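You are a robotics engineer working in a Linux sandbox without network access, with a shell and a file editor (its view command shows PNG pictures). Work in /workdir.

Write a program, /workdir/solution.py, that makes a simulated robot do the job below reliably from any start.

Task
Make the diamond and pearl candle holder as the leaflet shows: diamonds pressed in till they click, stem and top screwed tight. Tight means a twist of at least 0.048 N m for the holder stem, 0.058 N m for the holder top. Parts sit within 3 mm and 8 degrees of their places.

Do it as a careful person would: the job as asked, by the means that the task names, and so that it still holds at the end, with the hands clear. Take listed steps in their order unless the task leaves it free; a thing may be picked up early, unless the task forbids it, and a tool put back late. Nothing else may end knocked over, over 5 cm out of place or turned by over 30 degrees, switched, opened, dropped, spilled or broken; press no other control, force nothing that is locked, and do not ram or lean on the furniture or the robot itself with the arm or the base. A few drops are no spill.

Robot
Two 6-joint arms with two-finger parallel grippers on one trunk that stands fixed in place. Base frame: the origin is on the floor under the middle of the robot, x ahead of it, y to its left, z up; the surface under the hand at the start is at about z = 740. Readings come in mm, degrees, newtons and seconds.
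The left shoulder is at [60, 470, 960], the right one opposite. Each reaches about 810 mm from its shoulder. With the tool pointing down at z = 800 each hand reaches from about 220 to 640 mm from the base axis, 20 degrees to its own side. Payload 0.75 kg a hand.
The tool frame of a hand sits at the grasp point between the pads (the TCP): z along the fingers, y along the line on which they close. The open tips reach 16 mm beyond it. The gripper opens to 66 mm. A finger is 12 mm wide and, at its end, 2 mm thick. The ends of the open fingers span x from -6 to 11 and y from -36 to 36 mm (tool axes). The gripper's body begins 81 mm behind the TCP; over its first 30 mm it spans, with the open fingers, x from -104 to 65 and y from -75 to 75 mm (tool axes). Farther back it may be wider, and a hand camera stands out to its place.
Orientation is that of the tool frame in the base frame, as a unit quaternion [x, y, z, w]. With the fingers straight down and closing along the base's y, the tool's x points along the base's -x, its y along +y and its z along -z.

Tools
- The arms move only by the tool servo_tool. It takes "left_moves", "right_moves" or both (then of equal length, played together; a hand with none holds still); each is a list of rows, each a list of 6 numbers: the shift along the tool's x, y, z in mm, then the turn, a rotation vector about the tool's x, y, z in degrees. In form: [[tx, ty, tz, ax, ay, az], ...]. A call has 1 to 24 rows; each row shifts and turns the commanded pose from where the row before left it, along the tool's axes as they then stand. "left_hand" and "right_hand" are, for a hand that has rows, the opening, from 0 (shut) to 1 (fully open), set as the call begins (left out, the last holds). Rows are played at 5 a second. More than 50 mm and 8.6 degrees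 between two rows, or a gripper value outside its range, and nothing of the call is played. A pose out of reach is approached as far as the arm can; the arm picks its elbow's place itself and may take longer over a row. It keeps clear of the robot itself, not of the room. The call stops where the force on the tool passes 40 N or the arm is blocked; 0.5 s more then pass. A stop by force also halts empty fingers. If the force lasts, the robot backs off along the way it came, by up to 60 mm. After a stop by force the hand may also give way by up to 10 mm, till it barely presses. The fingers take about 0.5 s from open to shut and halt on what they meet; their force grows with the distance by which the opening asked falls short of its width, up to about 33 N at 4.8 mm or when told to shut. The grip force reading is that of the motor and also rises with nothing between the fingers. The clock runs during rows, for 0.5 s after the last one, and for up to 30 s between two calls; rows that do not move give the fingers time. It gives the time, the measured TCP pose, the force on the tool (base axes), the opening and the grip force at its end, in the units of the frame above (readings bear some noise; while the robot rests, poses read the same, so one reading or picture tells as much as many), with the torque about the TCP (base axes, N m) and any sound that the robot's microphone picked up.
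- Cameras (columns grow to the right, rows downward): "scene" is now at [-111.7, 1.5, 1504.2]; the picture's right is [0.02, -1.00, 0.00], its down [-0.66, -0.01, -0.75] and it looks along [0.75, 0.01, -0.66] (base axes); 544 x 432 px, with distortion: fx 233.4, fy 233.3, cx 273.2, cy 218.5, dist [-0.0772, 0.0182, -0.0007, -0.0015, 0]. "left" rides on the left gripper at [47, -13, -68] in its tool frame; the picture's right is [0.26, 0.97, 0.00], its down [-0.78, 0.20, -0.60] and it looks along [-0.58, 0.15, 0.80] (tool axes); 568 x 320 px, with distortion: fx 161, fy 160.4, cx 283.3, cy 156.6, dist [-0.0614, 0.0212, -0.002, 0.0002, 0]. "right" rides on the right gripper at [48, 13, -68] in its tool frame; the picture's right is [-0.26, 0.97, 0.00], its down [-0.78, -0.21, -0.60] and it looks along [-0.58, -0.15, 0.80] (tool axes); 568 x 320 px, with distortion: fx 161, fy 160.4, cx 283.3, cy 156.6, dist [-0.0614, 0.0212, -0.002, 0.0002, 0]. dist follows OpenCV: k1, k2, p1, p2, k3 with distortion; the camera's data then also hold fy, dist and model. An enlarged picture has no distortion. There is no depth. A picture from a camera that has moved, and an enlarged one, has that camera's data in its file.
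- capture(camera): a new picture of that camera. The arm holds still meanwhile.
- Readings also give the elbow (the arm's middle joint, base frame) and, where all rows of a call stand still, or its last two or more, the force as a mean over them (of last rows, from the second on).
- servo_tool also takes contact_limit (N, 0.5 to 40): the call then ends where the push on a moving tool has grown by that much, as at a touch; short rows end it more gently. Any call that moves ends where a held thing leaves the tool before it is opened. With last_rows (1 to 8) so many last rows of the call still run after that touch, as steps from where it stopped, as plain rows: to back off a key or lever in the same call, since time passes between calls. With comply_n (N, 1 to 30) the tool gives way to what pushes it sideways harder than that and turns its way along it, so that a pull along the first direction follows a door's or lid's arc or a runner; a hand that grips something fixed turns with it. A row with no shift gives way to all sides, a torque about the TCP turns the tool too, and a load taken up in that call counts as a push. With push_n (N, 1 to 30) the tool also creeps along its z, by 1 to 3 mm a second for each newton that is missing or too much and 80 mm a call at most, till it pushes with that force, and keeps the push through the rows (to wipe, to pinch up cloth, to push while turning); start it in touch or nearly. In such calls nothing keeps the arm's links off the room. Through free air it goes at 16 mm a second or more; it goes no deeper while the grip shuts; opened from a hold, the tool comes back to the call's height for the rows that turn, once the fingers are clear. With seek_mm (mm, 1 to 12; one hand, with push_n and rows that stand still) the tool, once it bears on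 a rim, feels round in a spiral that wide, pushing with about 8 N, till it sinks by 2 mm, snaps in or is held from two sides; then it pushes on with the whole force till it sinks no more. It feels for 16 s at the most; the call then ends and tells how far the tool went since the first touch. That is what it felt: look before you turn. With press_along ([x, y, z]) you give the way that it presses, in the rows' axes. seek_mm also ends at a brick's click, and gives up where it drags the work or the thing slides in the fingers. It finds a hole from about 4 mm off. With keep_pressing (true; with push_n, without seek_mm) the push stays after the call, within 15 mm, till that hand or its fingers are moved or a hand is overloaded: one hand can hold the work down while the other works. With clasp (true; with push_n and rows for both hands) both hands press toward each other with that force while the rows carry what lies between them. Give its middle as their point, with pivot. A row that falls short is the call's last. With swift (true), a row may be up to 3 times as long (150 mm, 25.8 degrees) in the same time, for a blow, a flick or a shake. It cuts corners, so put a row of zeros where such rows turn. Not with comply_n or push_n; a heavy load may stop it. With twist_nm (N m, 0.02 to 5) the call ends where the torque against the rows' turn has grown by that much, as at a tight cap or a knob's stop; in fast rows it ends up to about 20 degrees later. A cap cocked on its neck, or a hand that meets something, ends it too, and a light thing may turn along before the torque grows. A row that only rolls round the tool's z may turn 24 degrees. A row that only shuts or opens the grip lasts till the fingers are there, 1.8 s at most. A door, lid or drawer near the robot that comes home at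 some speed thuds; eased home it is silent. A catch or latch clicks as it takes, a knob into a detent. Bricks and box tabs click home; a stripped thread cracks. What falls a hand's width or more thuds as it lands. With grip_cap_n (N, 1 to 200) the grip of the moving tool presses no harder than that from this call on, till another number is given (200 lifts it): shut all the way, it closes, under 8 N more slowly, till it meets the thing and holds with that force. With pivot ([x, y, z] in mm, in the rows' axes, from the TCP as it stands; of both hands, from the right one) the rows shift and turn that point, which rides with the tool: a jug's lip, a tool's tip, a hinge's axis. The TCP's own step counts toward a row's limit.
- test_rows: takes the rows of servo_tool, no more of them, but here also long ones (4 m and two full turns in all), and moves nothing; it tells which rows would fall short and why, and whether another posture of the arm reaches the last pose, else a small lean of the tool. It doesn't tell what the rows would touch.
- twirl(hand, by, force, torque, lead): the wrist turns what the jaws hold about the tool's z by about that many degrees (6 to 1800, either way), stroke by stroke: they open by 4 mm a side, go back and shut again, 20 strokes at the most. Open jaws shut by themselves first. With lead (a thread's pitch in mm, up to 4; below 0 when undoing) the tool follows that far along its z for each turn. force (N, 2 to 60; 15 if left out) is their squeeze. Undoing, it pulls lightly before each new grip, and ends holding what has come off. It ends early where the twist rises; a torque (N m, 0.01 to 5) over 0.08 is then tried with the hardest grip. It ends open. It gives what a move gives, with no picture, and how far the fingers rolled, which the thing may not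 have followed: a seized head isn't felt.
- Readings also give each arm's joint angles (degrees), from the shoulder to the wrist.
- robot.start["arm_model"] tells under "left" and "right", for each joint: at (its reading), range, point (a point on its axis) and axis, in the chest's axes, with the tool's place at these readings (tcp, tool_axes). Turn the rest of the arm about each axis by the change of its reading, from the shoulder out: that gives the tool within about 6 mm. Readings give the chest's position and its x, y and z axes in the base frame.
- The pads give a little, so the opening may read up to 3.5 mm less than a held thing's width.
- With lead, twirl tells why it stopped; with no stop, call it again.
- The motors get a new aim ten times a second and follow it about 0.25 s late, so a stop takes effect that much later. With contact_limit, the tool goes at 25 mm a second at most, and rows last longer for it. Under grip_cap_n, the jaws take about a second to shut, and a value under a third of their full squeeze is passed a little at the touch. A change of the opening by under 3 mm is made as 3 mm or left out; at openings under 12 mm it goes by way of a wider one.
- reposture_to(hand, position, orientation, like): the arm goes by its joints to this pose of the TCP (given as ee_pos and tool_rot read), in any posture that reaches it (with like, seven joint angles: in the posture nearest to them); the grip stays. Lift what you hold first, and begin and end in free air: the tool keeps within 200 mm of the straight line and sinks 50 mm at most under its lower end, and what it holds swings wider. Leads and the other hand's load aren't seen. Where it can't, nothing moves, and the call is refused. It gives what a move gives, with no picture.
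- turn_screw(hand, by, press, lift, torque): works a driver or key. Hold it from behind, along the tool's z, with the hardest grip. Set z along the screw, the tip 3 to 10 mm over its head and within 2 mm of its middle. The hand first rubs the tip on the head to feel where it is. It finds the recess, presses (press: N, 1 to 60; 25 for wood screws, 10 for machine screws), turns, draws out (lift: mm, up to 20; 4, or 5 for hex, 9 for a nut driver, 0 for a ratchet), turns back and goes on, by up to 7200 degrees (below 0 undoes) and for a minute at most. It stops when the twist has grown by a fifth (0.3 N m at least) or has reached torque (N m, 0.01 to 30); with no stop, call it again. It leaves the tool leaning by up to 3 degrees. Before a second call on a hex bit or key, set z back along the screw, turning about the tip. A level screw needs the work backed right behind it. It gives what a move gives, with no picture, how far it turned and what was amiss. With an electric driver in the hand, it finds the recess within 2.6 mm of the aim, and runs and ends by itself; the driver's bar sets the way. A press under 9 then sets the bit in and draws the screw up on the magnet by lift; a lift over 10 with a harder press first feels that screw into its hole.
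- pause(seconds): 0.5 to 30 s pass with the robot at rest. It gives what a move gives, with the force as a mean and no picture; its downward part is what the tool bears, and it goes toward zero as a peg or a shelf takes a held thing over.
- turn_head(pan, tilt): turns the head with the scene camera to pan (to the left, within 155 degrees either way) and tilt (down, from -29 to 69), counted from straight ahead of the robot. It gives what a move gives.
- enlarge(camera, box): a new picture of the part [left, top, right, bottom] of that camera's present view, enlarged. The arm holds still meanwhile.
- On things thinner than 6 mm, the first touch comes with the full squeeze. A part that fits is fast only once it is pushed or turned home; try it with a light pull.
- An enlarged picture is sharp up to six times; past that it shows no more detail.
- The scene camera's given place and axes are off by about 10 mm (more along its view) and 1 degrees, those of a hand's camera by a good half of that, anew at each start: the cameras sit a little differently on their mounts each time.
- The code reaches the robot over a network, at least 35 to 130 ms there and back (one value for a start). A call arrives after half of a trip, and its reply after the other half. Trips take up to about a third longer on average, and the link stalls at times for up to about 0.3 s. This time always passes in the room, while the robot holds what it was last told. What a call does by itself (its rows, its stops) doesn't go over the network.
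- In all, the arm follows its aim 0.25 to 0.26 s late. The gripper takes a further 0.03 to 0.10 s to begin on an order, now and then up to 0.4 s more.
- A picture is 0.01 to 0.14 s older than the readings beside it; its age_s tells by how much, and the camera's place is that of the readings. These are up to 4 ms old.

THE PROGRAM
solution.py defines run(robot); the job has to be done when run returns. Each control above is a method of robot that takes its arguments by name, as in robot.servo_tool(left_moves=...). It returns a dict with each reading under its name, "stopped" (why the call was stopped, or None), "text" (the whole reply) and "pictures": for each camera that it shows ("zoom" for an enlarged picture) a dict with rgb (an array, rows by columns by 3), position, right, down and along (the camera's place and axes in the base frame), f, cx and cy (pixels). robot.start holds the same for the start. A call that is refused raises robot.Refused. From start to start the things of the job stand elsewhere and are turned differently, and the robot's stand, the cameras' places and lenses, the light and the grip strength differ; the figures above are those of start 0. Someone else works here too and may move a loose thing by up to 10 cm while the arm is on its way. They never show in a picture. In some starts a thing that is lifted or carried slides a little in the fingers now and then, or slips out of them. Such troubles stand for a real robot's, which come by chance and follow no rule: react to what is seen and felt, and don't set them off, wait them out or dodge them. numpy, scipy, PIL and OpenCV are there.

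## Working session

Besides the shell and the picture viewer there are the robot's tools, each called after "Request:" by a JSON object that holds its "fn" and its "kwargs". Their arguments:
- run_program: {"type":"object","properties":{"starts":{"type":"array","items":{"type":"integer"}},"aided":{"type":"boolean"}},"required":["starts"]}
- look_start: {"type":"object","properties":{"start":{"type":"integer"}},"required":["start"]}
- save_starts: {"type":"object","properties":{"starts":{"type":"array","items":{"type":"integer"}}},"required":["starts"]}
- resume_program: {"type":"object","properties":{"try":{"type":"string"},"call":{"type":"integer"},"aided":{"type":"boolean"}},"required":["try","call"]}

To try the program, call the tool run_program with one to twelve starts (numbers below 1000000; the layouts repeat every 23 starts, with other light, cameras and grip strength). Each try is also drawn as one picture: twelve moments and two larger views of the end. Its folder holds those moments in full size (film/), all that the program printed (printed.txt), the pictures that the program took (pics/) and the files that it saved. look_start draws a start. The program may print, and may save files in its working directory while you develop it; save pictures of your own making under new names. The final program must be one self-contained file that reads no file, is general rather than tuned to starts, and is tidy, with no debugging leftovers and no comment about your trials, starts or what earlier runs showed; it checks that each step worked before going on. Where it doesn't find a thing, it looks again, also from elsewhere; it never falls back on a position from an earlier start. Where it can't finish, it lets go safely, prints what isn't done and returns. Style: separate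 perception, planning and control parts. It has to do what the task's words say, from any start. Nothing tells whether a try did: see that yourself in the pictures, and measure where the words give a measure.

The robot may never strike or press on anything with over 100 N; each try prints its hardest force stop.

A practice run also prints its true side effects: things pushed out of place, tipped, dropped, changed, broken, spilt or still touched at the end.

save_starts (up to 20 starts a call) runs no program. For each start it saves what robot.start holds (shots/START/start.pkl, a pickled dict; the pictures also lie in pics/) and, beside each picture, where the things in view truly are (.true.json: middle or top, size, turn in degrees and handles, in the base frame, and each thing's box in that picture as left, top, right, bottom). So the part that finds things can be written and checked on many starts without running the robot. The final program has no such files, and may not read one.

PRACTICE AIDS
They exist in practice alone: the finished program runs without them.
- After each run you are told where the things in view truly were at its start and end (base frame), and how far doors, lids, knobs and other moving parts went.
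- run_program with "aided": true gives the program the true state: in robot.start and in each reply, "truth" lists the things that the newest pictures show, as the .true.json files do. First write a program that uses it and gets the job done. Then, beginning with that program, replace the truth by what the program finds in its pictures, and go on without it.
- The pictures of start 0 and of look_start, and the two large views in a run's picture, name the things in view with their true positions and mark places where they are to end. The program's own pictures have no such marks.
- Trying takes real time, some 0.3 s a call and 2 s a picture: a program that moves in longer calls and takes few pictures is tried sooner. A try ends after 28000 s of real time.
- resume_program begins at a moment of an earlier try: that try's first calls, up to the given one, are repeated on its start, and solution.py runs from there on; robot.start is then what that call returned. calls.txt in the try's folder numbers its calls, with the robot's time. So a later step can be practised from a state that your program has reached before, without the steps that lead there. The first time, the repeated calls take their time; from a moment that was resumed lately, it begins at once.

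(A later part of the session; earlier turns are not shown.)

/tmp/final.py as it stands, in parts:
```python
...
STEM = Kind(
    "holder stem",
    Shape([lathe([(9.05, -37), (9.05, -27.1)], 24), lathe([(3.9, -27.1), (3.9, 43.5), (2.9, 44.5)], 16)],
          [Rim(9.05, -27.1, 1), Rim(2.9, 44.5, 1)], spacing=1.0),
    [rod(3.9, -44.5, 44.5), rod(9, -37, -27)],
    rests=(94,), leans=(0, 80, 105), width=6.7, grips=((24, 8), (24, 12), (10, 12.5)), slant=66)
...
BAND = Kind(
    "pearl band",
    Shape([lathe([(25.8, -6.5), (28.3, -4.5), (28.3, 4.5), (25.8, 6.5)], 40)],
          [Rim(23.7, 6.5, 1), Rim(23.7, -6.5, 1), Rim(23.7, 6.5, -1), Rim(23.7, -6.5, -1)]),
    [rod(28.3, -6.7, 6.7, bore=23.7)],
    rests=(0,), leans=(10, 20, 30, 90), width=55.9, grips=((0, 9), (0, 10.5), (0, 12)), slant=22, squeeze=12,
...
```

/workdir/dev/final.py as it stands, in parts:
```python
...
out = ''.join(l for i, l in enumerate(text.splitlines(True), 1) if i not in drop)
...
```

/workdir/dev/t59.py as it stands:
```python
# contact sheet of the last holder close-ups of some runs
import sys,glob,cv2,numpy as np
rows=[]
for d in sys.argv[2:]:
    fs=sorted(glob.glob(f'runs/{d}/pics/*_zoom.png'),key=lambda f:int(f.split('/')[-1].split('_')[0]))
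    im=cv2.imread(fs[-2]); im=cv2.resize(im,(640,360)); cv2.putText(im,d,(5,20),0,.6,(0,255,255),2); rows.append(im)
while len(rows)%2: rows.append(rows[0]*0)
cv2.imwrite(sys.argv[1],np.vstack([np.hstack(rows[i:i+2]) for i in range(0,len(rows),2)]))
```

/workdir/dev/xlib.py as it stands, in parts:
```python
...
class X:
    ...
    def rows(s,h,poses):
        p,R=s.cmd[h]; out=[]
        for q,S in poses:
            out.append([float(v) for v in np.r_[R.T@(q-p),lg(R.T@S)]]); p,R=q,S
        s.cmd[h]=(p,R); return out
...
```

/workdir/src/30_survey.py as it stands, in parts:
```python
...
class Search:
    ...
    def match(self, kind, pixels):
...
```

```bash
cd /workdir && cp dev/final_051.py solution.py; grep -v "\] holder\|found candle\|found pink\|found white\|found holder top" runs/054_start80/o.txt | cut -c1-170 | head -60
```

```text
[375] === STEP 13 holder stem t 0 cpu 0 wall 497
[386]   found holder stem 0.13 [ 527.75 -191.26  789.11]
[391] inspect holder stem sup 0.43 n 612 at [ 524.7 -192.   792.5] tilt 9 moved [-3.  -0.7  3.4] 4 deg err [ -48.3 -513.    -0.5] truetilt 0
[395] inspect holder stem sup 0.45 n 611 at [ 527.7 -195.8  794.6] tilt 9 moved [ 3.  -3.8  2.1] 5 deg err [ -45.3 -516.8    1.6] truetilt 0
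[395]   found holder stem 0.09 [ 443.23 -166.83  767.3 ]
[399] inspect holder stem sup 0.32 n 464 at [ 433.5 -144.2  752.3] tilt 90 moved [ -9.8  22.6 -15. ] 138 deg err [-139.5 -465.2  -40.7] truetilt 0
[403] inspect holder stem sup 0.32 n 498 at [ 433.5 -145.7  743.9] tilt 106 moved [ 0.  -1.5 -8.4] 16 deg err [-139.5 -466.7  -49.1] truetilt 0
[403]   found holder stem 0.08 [ 471.68 -174.64  767.25]
[407] inspect holder stem sup 0.38 n 506 at [ 485.3 -197.   769.6] tilt 94 moved [ 13.6 -22.4   2.4] 90 deg err [ -87.7 -518.   -23.4] truetilt 0
[411] inspect holder stem sup 0.46 n 496 at [ 500.4 -202.   751.7] tilt 90 moved [ 15.1  -4.9 -18. ] 4 deg err [ -72.6 -523.   -41.3] truetilt 0
[411]   found holder stem 0.05 [ 584.93 -241.46  755.32]
[415] inspect holder stem sup 0.29 n 426 at [ 568.8 -219.5  764.5] tilt 108 moved [-16.1  22.    9.2] 111 deg err [  -4.2 -540.5  -28.5] truetilt 0
[419] inspect holder stem sup 0.35 n 487 at [ 562.1 -201.3  780.2] tilt 94 moved [-6.7 18.1 15.7] 157 deg err [ -10.9 -522.3  -12.8] truetilt 0
[419] TROUBLE no holder stem is to be had 
[421] === STEP 13 holder stem t 773 cpu 24 wall 580
[430]   found holder stem 0.13 [ 528.36 -191.48  789.08]
[434] inspect holder stem sup 0.48 n 611 at [ 524.5 -192.   792.4] tilt 9 moved [-3.9 -0.5  3.3] 8 deg err [ -48.5 -513.    -0.6] truetilt 0
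[438] inspect holder stem sup 0.45 n 611 at [ 527.9 -195.8  793.4] tilt 10 moved [ 3.4 -3.9  1. ] 6 deg err [ -45.1 -516.8    0.4] truetilt 0
[438] grasp plan_grasp right 8.6 [ 8.  1.  3.  0. 32. 21.]
[440]   confirm sup 0.34 n 308 at [ 526.1 -196.6  792.4] tilt 8 moved [ 1.6 -4.7 -0. ] 1 deg err [ -46.9 -517.6   -0.6] truetilt 0
[442]   reach reaching for the holder stem [-0.27 -1.   -0.35] None
[443]   shut 0.0
[445] TROUBLE the fingers missed the holder stem 
[457]   found holder stem 0.11 [ 528.43 -191.53  789.09]
[461] inspect holder stem sup 0.45 n 592 at [ 524.9 -191.8  792.9] tilt 8 moved [-3.5 -0.3  3.8] 6 deg err [ -48.1 -512.8   -0.1] truetilt 0
[465] inspect holder stem sup 0.44 n 613 at [ 528.  -195.7  794.3] tilt 9 moved [ 3.1 -3.8  1.5] 7 deg err [ -45.  -516.7    1.3] truetilt 0
[465]   found holder stem 0.1 [ 443.09 -166.9   767.29]
[469] inspect holder stem sup 0.33 n 455 at [ 433.5 -144.1  752.2] tilt 90 moved [ -9.6  22.8 -15. ] 138 deg err [-139.5 -465.1  -40.8] truetilt 0
[473] inspect holder stem sup 0.31 n 508 at [ 433.4 -127.2  740.2] tilt 95 moved [ -0.   16.9 -12.1] 175 deg err [-139.6 -448.2  -52.8] truetilt 0
[473]   found holder stem 0.08 [ 487.14 -202.5   755.31]
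[477] inspect holder stem sup 0.44 n 517 at [ 489.6 -202.1  753.5] tilt 90 moved [ 2.5  0.4 -1.8] 164 deg err [ -83.4 -523.1  -39.5] truetilt 0
[481] inspect holder stem sup 0.44 n 503 at [ 500.1 -202.   751.1] tilt 90 moved [10.4  0.1 -2.4] 0 deg err [ -72.9 -523.   -41.9] truetilt 0
[481]   found holder stem 0.04 [ 591.64 -239.54  747.1 ]
[485] inspect holder stem sup 0.28 n 507 at [ 571.4 -219.4  763.3] tilt 89 moved [-20.2  20.1  16.2] 107 deg err [  -1.6 -540.4  -29.7] truetilt 0
[489] inspect holder stem sup 0.36 n 488 at [ 561.5 -201.   781.6] tilt 94 moved [-9.9 18.5 18.3] 177 deg err [ -11.5 -522.   -11.4] truetilt 0
[495] onholder holder stem sup 0.44 n 595 at [340.6  15.7 782.4] tilt 7 moved [0. 0. 0.] 0 deg err [-232.4 -305.3  -10.6] truetilt 0
[495] TROUBLE no holder stem is to be had 
[506]   found holder stem 0.13 [ 528.54 -191.48  789.09]
[506]   found holder stem 0.61 [574.74 323.65 791.91]
[511] inspect pearl band sup 0.15 n 743 at [604.9 323.4 783.8] tilt 92 moved [16.9 -7.6  0.8] 116 deg err [168.9 466.4  24.8] truetilt 0
[515] inspect holder stem sup 0.70 n 615 at [574.2 323.9 793.5] tilt 0 moved [-0.6  0.2  1.6] 1 deg err [1.2 2.9 0.5] truetilt 0
[515] grasp plan_grasp left 7.1 [ 0.  0.  4. -0. 32. 21.]
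[517]   confirm sup 0.80 n 308 at [573.6 324.  793.7] tilt 0 moved [-0.5  0.1  0.2] 1 deg err [0.6 3.  0.7] truetilt 0
[519]   reach reaching for the holder stem [-0.69  0.53 -0.94] None
[520]   shut 6.7
[523]   held sup 0.68 n 213 at [303.3 186.7 816. ] tilt 0 moved [-1.3  0.4  2.3] 1 deg err [ 2.3  1.7 -1. ] truetilt 0
[525]   holder sup 0.50 n 527 at [344.7  11.9 739.3] tilt 1 moved [ 1.4 -0.3 -0.7] 1 deg err [ 3.6  2.1 -0.7] truetilt 0 yawerr -0
[529]   over miss [ 0.3  0.7 -1. ] F [0.1, -0.2, 3.0] gap 6.7 
[530]   in miss [ 0.4  0.3 -0.5] F [-0.9, 2.2, 8.6] gap 6.7 
[531]   funnel miss [ 1.3 -0.3 -0.6] F [-2.8, 5.6, 12.4] gap 6.7 
[532]   withdrawn 6.9 False
[533]   over miss [ 0.7  0.  -0.6] F [-6.1, 9.8, -0.2] gap 6.7 
[534]   in miss [ 0.8 -0.7 -2.2] F [1.7, -1.5, 3.5] gap 6.7 
[535]   funnel miss [ 0.9 -0.1 -4.1] F [-1.3, 1.5, 10.2] gap 6.7 
[536]   down miss [ 0.6 -0.2 -0.1] F [1.9, -3.5, 14.6] gap 6.7 
[542]   holder sup 0.46 n 887 at [343.4  12.8 740.6] tilt 0 moved [-1.3  0.9  1.2] 1 deg err [2.4 1.8 0.6] truetilt 0 yawerr 0
[543]   sits sup 0.53 n 308 at [342.5  13.2 800.5] tilt 1 moved [-0.8  0.5  2. ] 1 deg err [1.5 2.2 2.5] truetilt 0
[545]   holder sup 0.57 n 859 at [343.5  12.4 740.5] tilt 0 moved [ 0.2 -0.5 -0. ] 0 deg err [2.6 1.3 0.5] truetilt 0 yawerr 0
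[547]   reach reaching for the holder stem [0.27 0.21 0.44] None
[548]   shut 6.4
```

```bash
cd /workdir && python3 - <<'EOF'
import glob,re,numpy as np,collections
R=collections.defaultdict(lambda:([],[]))
for f in sorted(glob.glob('runs/0[3-5]*/o.txt')):
    if f[5:8]<'037': continue
    last=None; rows=[]
    for l in open(f):
        m=re.match(r'\[(\d+)\] inspect (.+?) sup ([\d.]+) n \d+ at \[(.*?)\] tilt (\d+).*err \[(.*?)\] truetilt',l)
        if m:
            e=np.linalg.norm([float(x) for x in m[6].split()]); r=[m[2],float(m[3]),e,f[5:-6],int(m[1]),int(m[5])]
            if rows and rows[-1][0]==r[0] and r[4]-rows[-1][4]<=7 and last=='i' and (rows[-1][2]<12)==(e<12):
                if r[1]>rows[-1][1]: rows[-1]=r
            else: rows.append(r)
            last='i'
        elif 'as pearl' not in l: last='o'
    for r in rows: R[r[0]][int(r[2]>12)].append(r)
for k,(a,b) in R.items():
    print(k,'real',len(a),np.percentile([r[1] for r in a],[0,2,10,50]).round(2),'false',len(b),np.percentile([r[1] for r in b],[50,90,100]).round(2) if b else '')
print(sorted(R['holder stem'][0],key=lambda r:r[1])[:6])
EOF
```

```text
diamond real 634 [0.33 0.51 0.54 0.62] false 24 [0.3  0.51 0.64]
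holder stem real 83 [0.41 0.47 0.56 0.79] false 78 [0.48 0.6  0.71]
white pearl real 134 [0.59 0.63 0.7  0.87] false 8 [0.66 0.86 0.86]
pink pearl real 63 [0.61 0.63 0.71 0.87] false 4 [0.42 0.78 0.84]
holder top real 69 [0.63 0.64 0.68 0.75] false 3 [0.76 0.78 0.79]
pearl band real 55 [0.62 0.64 0.67 0.74] false 8 [0.6  0.81 0.81]
candle real 65 [0.63 0.65 0.69 0.74] false 15 [0.53 0.77 0.78]
[['holder stem', 0.41, np.float64(5.728001396647874), '040_start27', 859, 83], ['holder stem', 0.41, np.float64(7.5193084788429845), '040_start27', 886, 79], ['holder stem', 0.5, np.float64(1.9949937343260002), '040_start26', 403, 98], ['holder stem', 0.51, np.float64(4.49221548904324), '047_start49', 386, 2], ['holder stem', 0.52, np.float64(1.449137674618944), '040_start26', 422, 93], ['holder stem', 0.55, np.float64(3.2280024783137944), '039_start26', 393, 95]]
```

```bash
cd /workdir && python3 dev/final.py && python3 -m py_compile solution.py && (python3 -m pyflakes solution.py 2>/dev/null; true) && grep -c "trace" solution.py; awk 'length>120' solution.py | wc -l; cp solution.py dev/final_055.py; cp -r src dev/src_055; md5sum solution.py; diff dev/final_051.py solution.py
```

```text
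2915 lines
0
0
12327d0aa59309f4b7d76c205d5c4ebb  solution.py
1218,1222c1218,1227
<     corners = view.on_plane(cv2.convexHull(np.vstack(pieces).astype(np.int32))[:, 0], TABLE)
<     yaw = min(np.arange(-40, 40, 0.5), key=lambda yaw: (corners.mean(0) - corners).dot(heading(yaw)).max())
<     depth, across = corners @ heading(yaw), corners @ heading(yaw + 90)
<     edge = across[depth < depth.min() + 25]
<     middle = heading(yaw) * (depth.min() + 97) + heading(yaw + 90) * (edge.min() + edge.max()) / 2
---
>     pixels = np.vstack(pieces)
>     hem = view.on_plane([pixels[pixels[:, 0] == column].max(0) for column in np.unique(pixels[:, 0])], TABLE)
> 
>     def behind(yaw):
>         """How far the hem lies behind a line that most of it keeps to: a bright part may lie against it."""
>         return hem @ heading(yaw) - np.percentile(hem @ heading(yaw), 30)
> 
>     yaw = min(np.arange(-40, 40, 0.5), key=lambda yaw: np.minimum(np.abs(behind(yaw)), 4).mean())
>     front, edge = np.percentile(hem @ heading(yaw), 30), (hem @ heading(yaw + 90))[behind(yaw) < 25]
>     middle = heading(yaw) * (front + 96) + heading(yaw + 90) * (edge.min() + edge.max()) / 2
1314c1319
<         """The parts that are neither mounted nor, by their kinds, held."""
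---
>         """The parts that are neither mounted nor, by their kinds, held; the least mistakable kinds come first."""
1317c1322
<         return [part for kind in (CANDLE, PINK_PEARL, BAND, TOP, STEM, WHITE_PEARL, DIAMOND)
---
>         return [part for kind in (CANDLE, PINK_PEARL, STEM, BAND, TOP, WHITE_PEARL, DIAMOND)
2221a2227,2230
> class OutOfSight(Trouble):
>     """There is no posture from which a hand's camera can see something."""
> 
> 
2301c2310
<             raise Trouble(f"the {arm.side} hand cannot get a close view")
---
>             raise OutOfSight(f"the {arm.side} hand cannot get a close view")
2427c2436,2439
<             views = self.rig.look_at(part.outline(20), self.scene.solids([part], 0))
---
>             try:
>                 views = self.rig.look_at(part.outline(20), self.scene.solids([part], 0))
>             except OutOfSight:
>                 break
2434a2447,2458
>     def search_among_others(self, kind):
>         """Yields parts of some kind that the survey has taken for others, as a close look at those shows."""
>         scene, search = self.scene, Search(self.rig.search.view, self.scene)
>         for part in scene.holder() + [part for part in scene.loose if part.kind is kind]:
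>             search.account_for(part)
>         for part in search.candidates(kind, 2):
>             rivals = [other for other in scene.loose if other.kind is not kind
>                       and math.dist(other.position, part.position) < other.kind.radius + kind.radius]
>             if mistaken := [other for other in rivals if not self.inspect(other) or other.kind is kind]:
>                 scene.loose = [other for other in scene.loose if other not in mistaken]
>                 yield part
> 
2512a2537
>             self.scene.misses.append(grasp.tool)
2847a2873,2874
>         if self.attempts % 3 == 0:
>             sources.insert(0, self.worker.search_among_others(kind))
```

Request:
{"fn": "run_program", "kwargs": {"starts": [103,82,83,84,86,87,88,92]}}

```text
start 103: the program ran to its end; ended at 1556 s after 768 calls; force stops 0; side effects: none; picture: runs/055_start103/film.png
truly, at the start (base frame, mm): holder foot middle [463.0, 159.0, 749.0], turned 106.0 degrees; large white pearl middle [451.0, -18.0, 762.0], turned -54.0 degrees; large pink pearl middle [469.0, -225.0, 750.0], turned 172.0 degrees; large white pearl middle [525.0, -195.0, 762.0], turned 36.0 degrees; pearl band middle [436.0, -143.0, 759.0], turned -28.0 degrees; votive candle middle [605.0, -226.0, 767.0], turned 61.0 degrees; large diamond middle [326.0, 367.0, 750.0], turned 24.0 degrees; large diamond middle [412.0, 329.0, 753.0], turned 180.0 degrees; large diamond middle [465.0, 268.0, 761.0], turned -90.0 degrees; large diamond middle [504.0, 436.0, 750.0], turned 53.0 degrees; large diamond middle [515.0, 320.0, 761.0], turned -90.0 degrees; large diamond middle [515.0, 268.0, 761.0], turned -90.0 degrees; holder stem middle [575.0, 320.0, 793.0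], turned -90.0 degrees; holder top middle [552.0, 25.0, 763.0], turned -148.0 degrees; pearl stand middle [535.0, -100.0, 750.0], turned -90.0 degrees; diamond stand middle [520.0, 320.0, 747.0], turned -90.0 degrees
truly, at the end (base frame, mm): holder foot middle [335.0, 12.0, 749.0], turned 93.0 degrees; large white pearl middle [335.0, 12.0, 778.0], turned -42.0 degrees; large pink pearl middle [335.0, 13.0, 799.0], turned 71.0 degrees; large white pearl middle [335.0, 12.0, 820.0], turned -52.0 degrees; pearl band middle [335.0, 12.0, 857.0], turned -143.0 degrees; votive candle middle [334.0, 12.0, 878.0], turned 92.0 degrees; large diamond middle [336.0, -18.0, 763.0], turned 74.0 degrees; large diamond middle [362.0, -2.0, 763.0], turned 100.0 degrees; large diamond middle [309.0, -4.0, 763.0], turned 172.0 degrees; large diamond middle [307.0, 27.0, 763.0], turned -19.0 degrees; large diamond middle [361.0, 29.0, 763.0], turned 174.0 degrees; large diamond middle [333.0, 43.0, 763.0], turned -147.0 degrees; holder stem middle [335.0, 12.0, 794.0], turned -173.0 degrees; holder top middle [335.0, 12.0, 854.0], turned -164.0 degrees; diamond stand middle [519.0, 320.0, 747.0], turned -90.0 degrees
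The candle holder is made.

start 82: the program ran to its end; ended at 1680 s after 853 calls; force stops 0; side effects: none; picture: runs/055_start82/film.png
truly, at the start (base frame, mm): holder foot middle [460.0, -12.0, 749.0], turned 84.0 degrees; large white pearl middle [516.0, -180.0, 762.0], turned 163.0 degrees; large pink pearl middle [606.0, -201.0, 762.0], turned 18.0 degrees; large white pearl middle [469.0, -316.0, 751.0], turned -171.0 degrees; pearl band middle [604.0, -303.0, 758.0], turned 58.0 degrees; votive candle middle [521.0, -331.0, 767.0], turned 78.0 degrees; large diamond middle [521.0, 358.0, 750.0], turned 30.0 degrees; large diamond middle [409.0, 133.0, 750.0], turned 18.0 degrees; large diamond middle [392.0, 181.0, 749.0], turned 100.0 degrees; large diamond middle [588.0, 359.0, 750.0], turned -79.0 degrees; large diamond middle [316.0, 178.0, 750.0], turned 155.0 degrees; large diamond middle [590.0, -55.0, 750.0], turned -41.0 degrees; holder stem middle [575.0, 220.0, 793.0], turned -90.0 degrees; holder top middle [523.0, -118.0, 776.0], turned -166.0 degrees; diamond stand middle [520.0, 220.0, 747.0], turned -90.0 degrees
truly, at the end (base frame, mm): holder foot middle [332.0, -8.0, 749.0], turned 95.0 degrees; large white pearl middle [333.0, -9.0, 820.0], turned -124.0 degrees; large pink pearl middle [333.0, -8.0, 799.0], turned 46.0 degrees; large white pearl middle [333.0, -8.0, 778.0], turned -178.0 degrees; pearl band middle [332.0, -9.0, 857.0], turned 80.0 degrees; votive candle middle [333.0, -8.0, 878.0], turned 135.0 degrees; large diamond middle [307.0, -26.0, 763.0], turned -177.0 degrees; large diamond middle [358.0, 10.0, 763.0], turned 79.0 degrees; large diamond middle [360.0, -21.0, 763.0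], turned -102.0 degrees; large diamond middle [304.0, 5.0, 763.0], turned 47.0 degrees; large diamond middle [335.0, -39.0, 763.0], turned 67.0 degrees; large diamond middle [330.0, 23.0, 763.0], turned -141.0 degrees; holder stem middle [332.0, -8.0, 794.0], turned -131.0 degrees; holder top middle [332.0, -8.0, 854.0], turned -106.0 degrees; diamond stand middle [520.0, 220.0, 747.0], turned -90.0 degrees; pearl stand middle [535.0, -200.0, 750.0], turned -90.0 degrees
Trying again: reaching for the diamond: something is in the way
The candle holder is made.

start 83: the program ran to its end; ended at 1624 s after 793 calls; force stops 0; side effects: none; picture: runs/055_start83/film.png
truly, at the start (base frame, mm): holder foot middle [446.0, 65.0, 749.0], turned -57.0 degrees; large white pearl middle [500.0, -124.0, 762.0], turned -152.0 degrees; large pink pearl middle [442.0, -293.0, 750.0], turned -128.0 degrees; large white pearl middle [466.0, -242.0, 762.0], turned 5.0 degrees; pearl band middle [551.0, -215.0, 759.0], turned 94.0 degrees; votive candle middle [539.0, -282.0, 767.0], turned 8.0 degrees; large diamond middle [492.0, 360.0, 754.0], turned 91.0 degrees; large diamond middle [465.0, 270.0, 761.0], turned -90.0 degrees; large diamond middle [465.0, 218.0, 761.0], turned -90.0 degrees; large diamond middle [633.0, 296.0, 750.0], turned -171.0 degrees; large diamond middle [528.0, 175.0, 750.0], turned -85.0 degrees; holder stem middle [575.0, 270.0, 793.0], turned -90.0 degrees; holder top middle [577.0, -19.0, 764.0], turned 103.0 degrees; diamond stand middle [520.0, 270.0, 747.0], turned -90.0 degrees; pearl stand middle [525.0, -147.0, 750.0], turned -90.0 degrees
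truly, at the end (base frame, mm): holder foot middle [333.0, -6.0, 749.0], turned -80.0 degrees; large white pearl middle [333.0, -6.0, 820.0], turned -121.0 degrees; large pink pearl middle [332.0, -6.0, 799.0], turned -105.0 degrees; large white pearl middle [333.0, -7.0, 778.0], turned 47.0 degrees; pearl band middle [333.0, -6.0, 857.0], turned -105.0 degrees; votive candle middle [333.0, -6.0, 878.0], turned 19.0 degrees; large diamond middle [356.0, 14.0, 763.0], turned 56.0 degrees; large diamond middle [338.0, -37.0, 763.0], turned 106.0 degrees; large diamond middle [362.0, -17.0, 763.0], turned -170.0 degrees; large diamond middle [309.0, -26.0, 763.0], turned 100.0 degrees; large diamond middle [327.0, 24.0, 763.0], turned -168.0 degrees; large diamond middle [303.0, 4.0, 763.0], turned 43.0 degrees; holder stem middle [333.0, -6.0, 794.0], turned 153.0 degrees; holder top middle [333.0, -6.0, 854.0], turned -153.0 degrees; diamond stand middle [518.0, 270.0, 747.0], turned -91.0 degrees
The candle holder is made.

start 84: the program ran to its end; ended at 1525 s after 779 calls; force stops 0; side effects: none; picture: runs/055_start84/film.png
truly, at the start (base frame, mm): holder foot middle [524.0, -23.0, 749.0], turned -93.0 degrees; large white pearl middle [454.0, -201.0, 762.0], turned -151.0 degrees; large pink pearl middle [465.0, -250.0, 762.0], turned -90.0 degrees; large white pearl middle [455.0, -363.0, 750.0], turned -174.0 degrees; pearl band middle [523.0, -334.0, 759.0], turned 167.0 degrees; votive candle middle [604.0, -381.0, 767.0], turned -134.0 degrees; large diamond middle [432.0, 309.0, 750.0], turned -34.0 degrees; large diamond middle [465.0, 170.0, 761.0], turned -90.0 degrees; large diamond middle [460.0, 27.0, 750.0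], turned 91.0 degrees; large diamond middle [509.0, 266.0, 754.0], turned 100.0 degrees; large diamond middle [515.0, 170.0, 761.0], turned -90.0 degrees; large diamond middle [575.0, 64.0, 750.0], turned 170.0 degrees; holder stem middle [575.0, 170.0, 793.0], turned -90.0 degrees; holder top middle [559.0, -134.0, 764.0], turned -30.0 degrees; diamond stand middle [520.0, 170.0, 747.0], turned -90.0 degrees; pearl stand middle [535.0, -250.0, 750.0], turned -90.0 degrees
truly, at the end (base frame, mm): holder foot middle [347.0, -7.0, 749.0], turned -88.0 degrees; large white pearl middle [347.0, -7.0, 778.0], turned 113.0 degrees; large pink pearl middle [347.0, -7.0, 799.0], turned -55.0 degrees; large white pearl middle [347.0, -8.0, 820.0], turned -169.0 degrees; pearl band middle [347.0, -8.0, 857.0], turned 157.0 degrees; votive candle middle [348.0, -6.0, 878.0], turned -133.0 degrees; large diamond middle [374.0, -22.0, 763.0], turned 179.0 degrees; large diamond middle [373.0, 9.0, 763.0], turned -77.0 degrees; large diamond middle [348.0, -38.0, 763.0], turned -121.0 degrees; large diamond middle [321.0, -23.0, 763.0], turned -179.0 degrees; large diamond middle [346.0, 24.0, 763.0], turned -94.0 degrees; large diamond middle [320.0, 7.0, 763.0], turned 46.0 degrees; holder stem middle [347.0, -7.0, 794.0], turned -124.0 degrees; holder top middle [347.0, -7.0, 854.0], turned 12.0 degrees; pearl stand middle [535.0, -250.0, 750.0], turned -90.0 degrees; diamond stand middle [519.0, 170.0, 747.0], turned -90.0 degrees
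The candle holder is made.

start 86: the program ran to its end; ended at 1878 s after 936 calls; force stops 0; side effects: none; picture: runs/055_start86/film.png
truly, at the start (base frame, mm): holder foot middle [447.0, -23.0, 749.0], turned -99.0 degrees; large white pearl middle [599.0, -181.0, 762.0], turned -72.0 degrees; large pink pearl middle [457.0, -186.0, 762.0], turned -64.0 degrees; large white pearl middle [541.0, -193.0, 762.0], turned 92.0 degrees; pearl band middle [533.0, -270.0, 759.0], turned -24.0 degrees; votive candle middle [468.0, -355.0, 758.0], turned -3.0 degrees; large diamond middle [436.0, 327.0, 750.0], turned -2.0 degrees; large diamond middle [434.0, 223.0, 754.0], turned -164.0 degrees; large diamond middle [482.0, 157.0, 761.0], turned -85.0 degrees; large diamond middle [604.0, 340.0, 750.0], turned 143.0 degrees; large diamond middle [527.0, 213.0, 761.0], turned -85.0 degrees; large diamond middle [593.0, 56.0, 750.0], turned -156.0 degrees; holder stem middle [587.0, 217.0, 793.0], turned -85.0 degrees; holder top middle [586.0, -112.0, 776.0], turned 94.0 degrees; diamond stand middle [532.0, 213.0, 747.0], turned -85.0 degrees; pearl stand middle [535.0, -200.0, 750.0], turned -90.0 degrees
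truly, at the end (base frame, mm): holder foot middle [350.0, -9.0, 749.0], turned -103.0 degrees; large pink pearl middle [349.0, -9.0, 799.0], turned -49.0 degrees; large white pearl middle [350.0, -9.0, 778.0], turned -50.0 degrees; pearl band middle [350.0, -9.0, 857.0], turned -99.0 degrees; votive candle middle [350.0, -8.0, 878.0], turned -45.0 degrees; large diamond middle [372.0, -30.0, 763.0], turned 88.0 degrees; large diamond middle [343.0, -39.0, 763.0], turned 163.0 degrees; large diamond middle [379.0, 0.0, 763.0], turned -139.0 degrees; large diamond middle [327.0, 12.0, 763.0], turned 78.0 degrees; large diamond middle [320.0, -18.0, 763.0], turned -104.0 degrees; large diamond middle [356.0, 21.0, 763.0], turned -161.0 degrees; holder stem middle [350.0, -9.0, 794.0], turned -114.0 degrees; holder top middle [350.0, -9.0, 854.0], turned 172.0 degrees; diamond stand middle [532.0, 212.0, 747.0], turned -85.0 degrees; pearl stand middle [535.0, -199.0, 750.0], turned -90.0 degrees
Trying again: the diamond does not go into its place
Trying again: the diamond does not go into its place
The candle holder is made.

start 87: the program ran to its end; ended at 1518 s after 789 calls; force stops 0; side effects: none; picture: runs/055_start87/film.png
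truly, at the start (base frame, mm): holder foot middle [468.0, 21.0, 749.0], turned -87.0 degrees; large white pearl middle [662.0, -199.0, 751.0], turned -58.0 degrees; large pink pearl middle [471.0, -191.0, 762.0], turned -92.0 degrees; large white pearl middle [521.0, -324.0, 751.0], turned -9.0 degrees; pearl band middle [449.0, -322.0, 747.0], turned -125.0 degrees; votive candle middle [523.0, -230.0, 779.0], turned -132.0 degrees; large diamond middle [441.0, 339.0, 749.0], turned -4.0 degrees; large diamond middle [465.0, 220.0, 761.0], turned -90.0 degrees; large diamond middle [465.0, 168.0, 761.0], turned -90.0 degrees; large diamond middle [451.0, 361.0, 750.0], turned -55.0 degrees; large diamond middle [624.0, 289.0, 749.0], turned 5.0 degrees; large diamond middle [575.0, 130.0, 750.0], turned -54.0 degrees; holder stem middle [575.0, 220.0, 793.0], turned -90.0 degrees; holder top middle [547.0, -144.0, 776.0], turned 180.0 degrees; pearl stand middle [541.0, -193.0, 750.0], turned -92.0 degrees; diamond stand middle [520.0, 220.0, 747.0], turned -90.0 degrees
truly, at the end (base frame, mm): holder foot middle [347.0, 0.0, 749.0], turned -98.0 degrees; large white pearl middle [347.0, 1.0, 820.0], turned -86.0 degrees; large pink pearl middle [347.0, 1.0, 799.0], turned -146.0 degrees; large white pearl middle [347.0, 0.0, 778.0], turned -21.0 degrees; pearl band middle [348.0, 0.0, 857.0], turned -109.0 degrees; votive candle middle [347.0, 1.0, 878.0], turned 160.0 degrees; large diamond middle [343.0, -30.0, 763.0], turned -38.0 degrees; large diamond middle [376.0, 12.0, 763.0], turned -157.0 degrees; large diamond middle [319.0, -11.0, 763.0], turned -81.0 degrees; large diamond middle [372.0, -19.0, 763.0], turned 72.0 degrees; large diamond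 middle [352.0, 31.0, 763.0], turned 149.0 degrees; large diamond middle [323.0, 20.0, 763.0], turned 11.0 degrees; holder stem middle [347.0, 0.0, 794.0], turned -119.0 degrees; holder top middle [347.0, 0.0, 854.0], turned -126.0 degrees; diamond stand middle [520.0, 220.0, 747.0], turned -90.0 degrees; pearl stand middle [541.0, -193.0, 750.0], turned -92.0 degrees
The candle holder is made.

start 88: the program ran to its end; ended at 1695 s after 876 calls; force stops 0; side effects: none; picture: runs/055_start88/film.png
truly, at the start (base frame, mm): holder foot middle [472.0, -43.0, 749.0], turned -48.0 degrees; large white pearl middle [478.0, -167.0, 762.0], turned 174.0 degrees; large pink pearl middle [523.0, -326.0, 762.0], turned -154.0 degrees; large white pearl middle [460.0, -386.0, 750.0], turned 6.0 degrees; pearl band middle [451.0, -243.0, 759.0], turned 101.0 degrees; votive candle middle [552.0, -254.0, 779.0], turned -1.0 degrees; large diamond middle [580.0, 297.0, 750.0], turned 148.0 degrees; large diamond middle [427.0, 155.0, 754.0], turned -141.0 degrees; large diamond middle [593.0, 40.0, 750.0], turned 69.0 degrees; large diamond middle [439.0, 317.0, 750.0], turned -44.0 degrees; large diamond middle [515.0, 170.0, 761.0], turned -90.0 degrees; large diamond middle [574.0, -7.0, 750.0], turned -95.0 degrees; holder stem middle [575.0, 170.0, 793.0], turned -90.0 degrees; holder top middle [593.0, -195.0, 776.0], turned -90.0 degrees; diamond stand middle [520.0, 170.0, 747.0], turned -90.0 degrees
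truly, at the end (base frame, mm): holder foot middle [332.0, 4.0, 749.0], turned -27.0 degrees; large white pearl middle [332.0, 4.0, 820.0], turned 140.0 degrees; large pink pearl middle [331.0, 4.0, 799.0], turned -125.0 degrees; large white pearl middle [332.0, 4.0, 778.0], turned 94.0 degrees; pearl band middle [332.0, 3.0, 857.0], turned 38.0 degrees; votive candle middle [331.0, 4.0, 878.0], turned 57.0 degrees; large diamond middle [304.0, 18.0, 763.0], turned 46.0 degrees; large diamond middle [333.0, -27.0, 763.0], turned 34.0 degrees; large diamond middle [330.0, 35.0, 763.0], turned -41.0 degrees; large diamond middle [359.0, -10.0, 763.0], turned 75.0 degrees; large diamond middle [306.0, -13.0, 763.0], turned -108.0 degrees; large diamond middle [358.0, 21.0, 763.0], turned -63.0 degrees; holder stem middle [332.0, 4.0, 794.0], turned -142.0 degrees; holder top middle [332.0, 4.0, 854.0], turned -61.0 degrees; pearl stand middle [535.0, -251.0, 750.0], turned -90.0 degrees
Trying again: the diamond could not be turned upright
The candle holder is made.

start 92: the program ran to its end; ended at 1616 s after 817 calls; force stops 0; side effects: none; picture: runs/055_start92/film.png
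truly, at the start (base frame, mm): holder foot middle [524.0, -93.0, 749.0], turned 24.0 degrees; large white pearl middle [457.0, -255.0, 762.0], turned -80.0 degrees; large pink pearl middle [441.0, -326.0, 762.0], turned 176.0 degrees; large white pearl middle [522.0, -368.0, 762.0], turned -18.0 degrees; pearl band middle [602.0, -350.0, 759.0], turned -80.0 degrees; votive candle middle [540.0, -424.0, 767.0], turned 127.0 degrees; large diamond middle [505.0, 285.0, 750.0], turned -106.0 degrees; large diamond middle [474.0, 121.0, 761.0], turned -91.0 degrees; large diamond middle [344.0, 57.0, 750.0], turned -37.0 degrees; large diamond middle [485.0, 211.0, 753.0], turned 117.0 degrees; large diamond middle [423.0, 141.0, 750.0], turned -111.0 degrees; large diamond middle [523.0, 68.0, 761.0], turned -91.0 degrees; holder stem middle [584.0, 119.0, 793.0], turned -91.0 degrees; holder top middle [566.0, -268.0, 776.0], turned -34.0 degrees; diamond stand middle [529.0, 120.0, 747.0], turned -91.0 degrees; pearl stand middle [536.0, -303.0, 750.0], turned -80.0 degrees
truly, at the end (base frame, mm): holder foot middle [304.0, -30.0, 749.0], turned 49.0 degrees; large white pearl middle [305.0, -30.0, 778.0], turned -34.0 degrees; large pink pearl middle [305.0, -31.0, 799.0], turned -127.0 degrees; large white pearl middle [304.0, -31.0, 820.0], turned 32.0 degrees; pearl band middle [304.0, -31.0, 857.0], turned -14.0 degrees; votive candle middle [306.0, -29.0, 878.0], turned -168.0 degrees; large diamond middle [274.0, -24.0, 763.0], turned 52.0 degrees; large diamond middle [335.0, -37.0, 763.0], turned -155.0 degrees; large diamond middle [314.0, -60.0, 763.0], turned 69.0 degrees; large diamond middle [325.0, -7.0, 763.0], turned 20.0 degrees; large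 diamond middle [294.0, -1.0, 763.0], turned 28.0 degrees; large diamond middle [284.0, -54.0, 763.0], turned -151.0 degrees; holder stem middle [304.0, -30.0, 794.0], turned -135.0 degrees; holder top middle [304.0, -30.0, 854.0], turned 64.0 degrees; pearl stand middle [536.0, -303.0, 750.0], turned -81.0 degrees
The candle holder is made.
```

```bash
cd /workdir; python3 dev/t59.py /tmp/a.png 055_start86 052_start70 052_start81 055_start92
```

```text
(no output)
```

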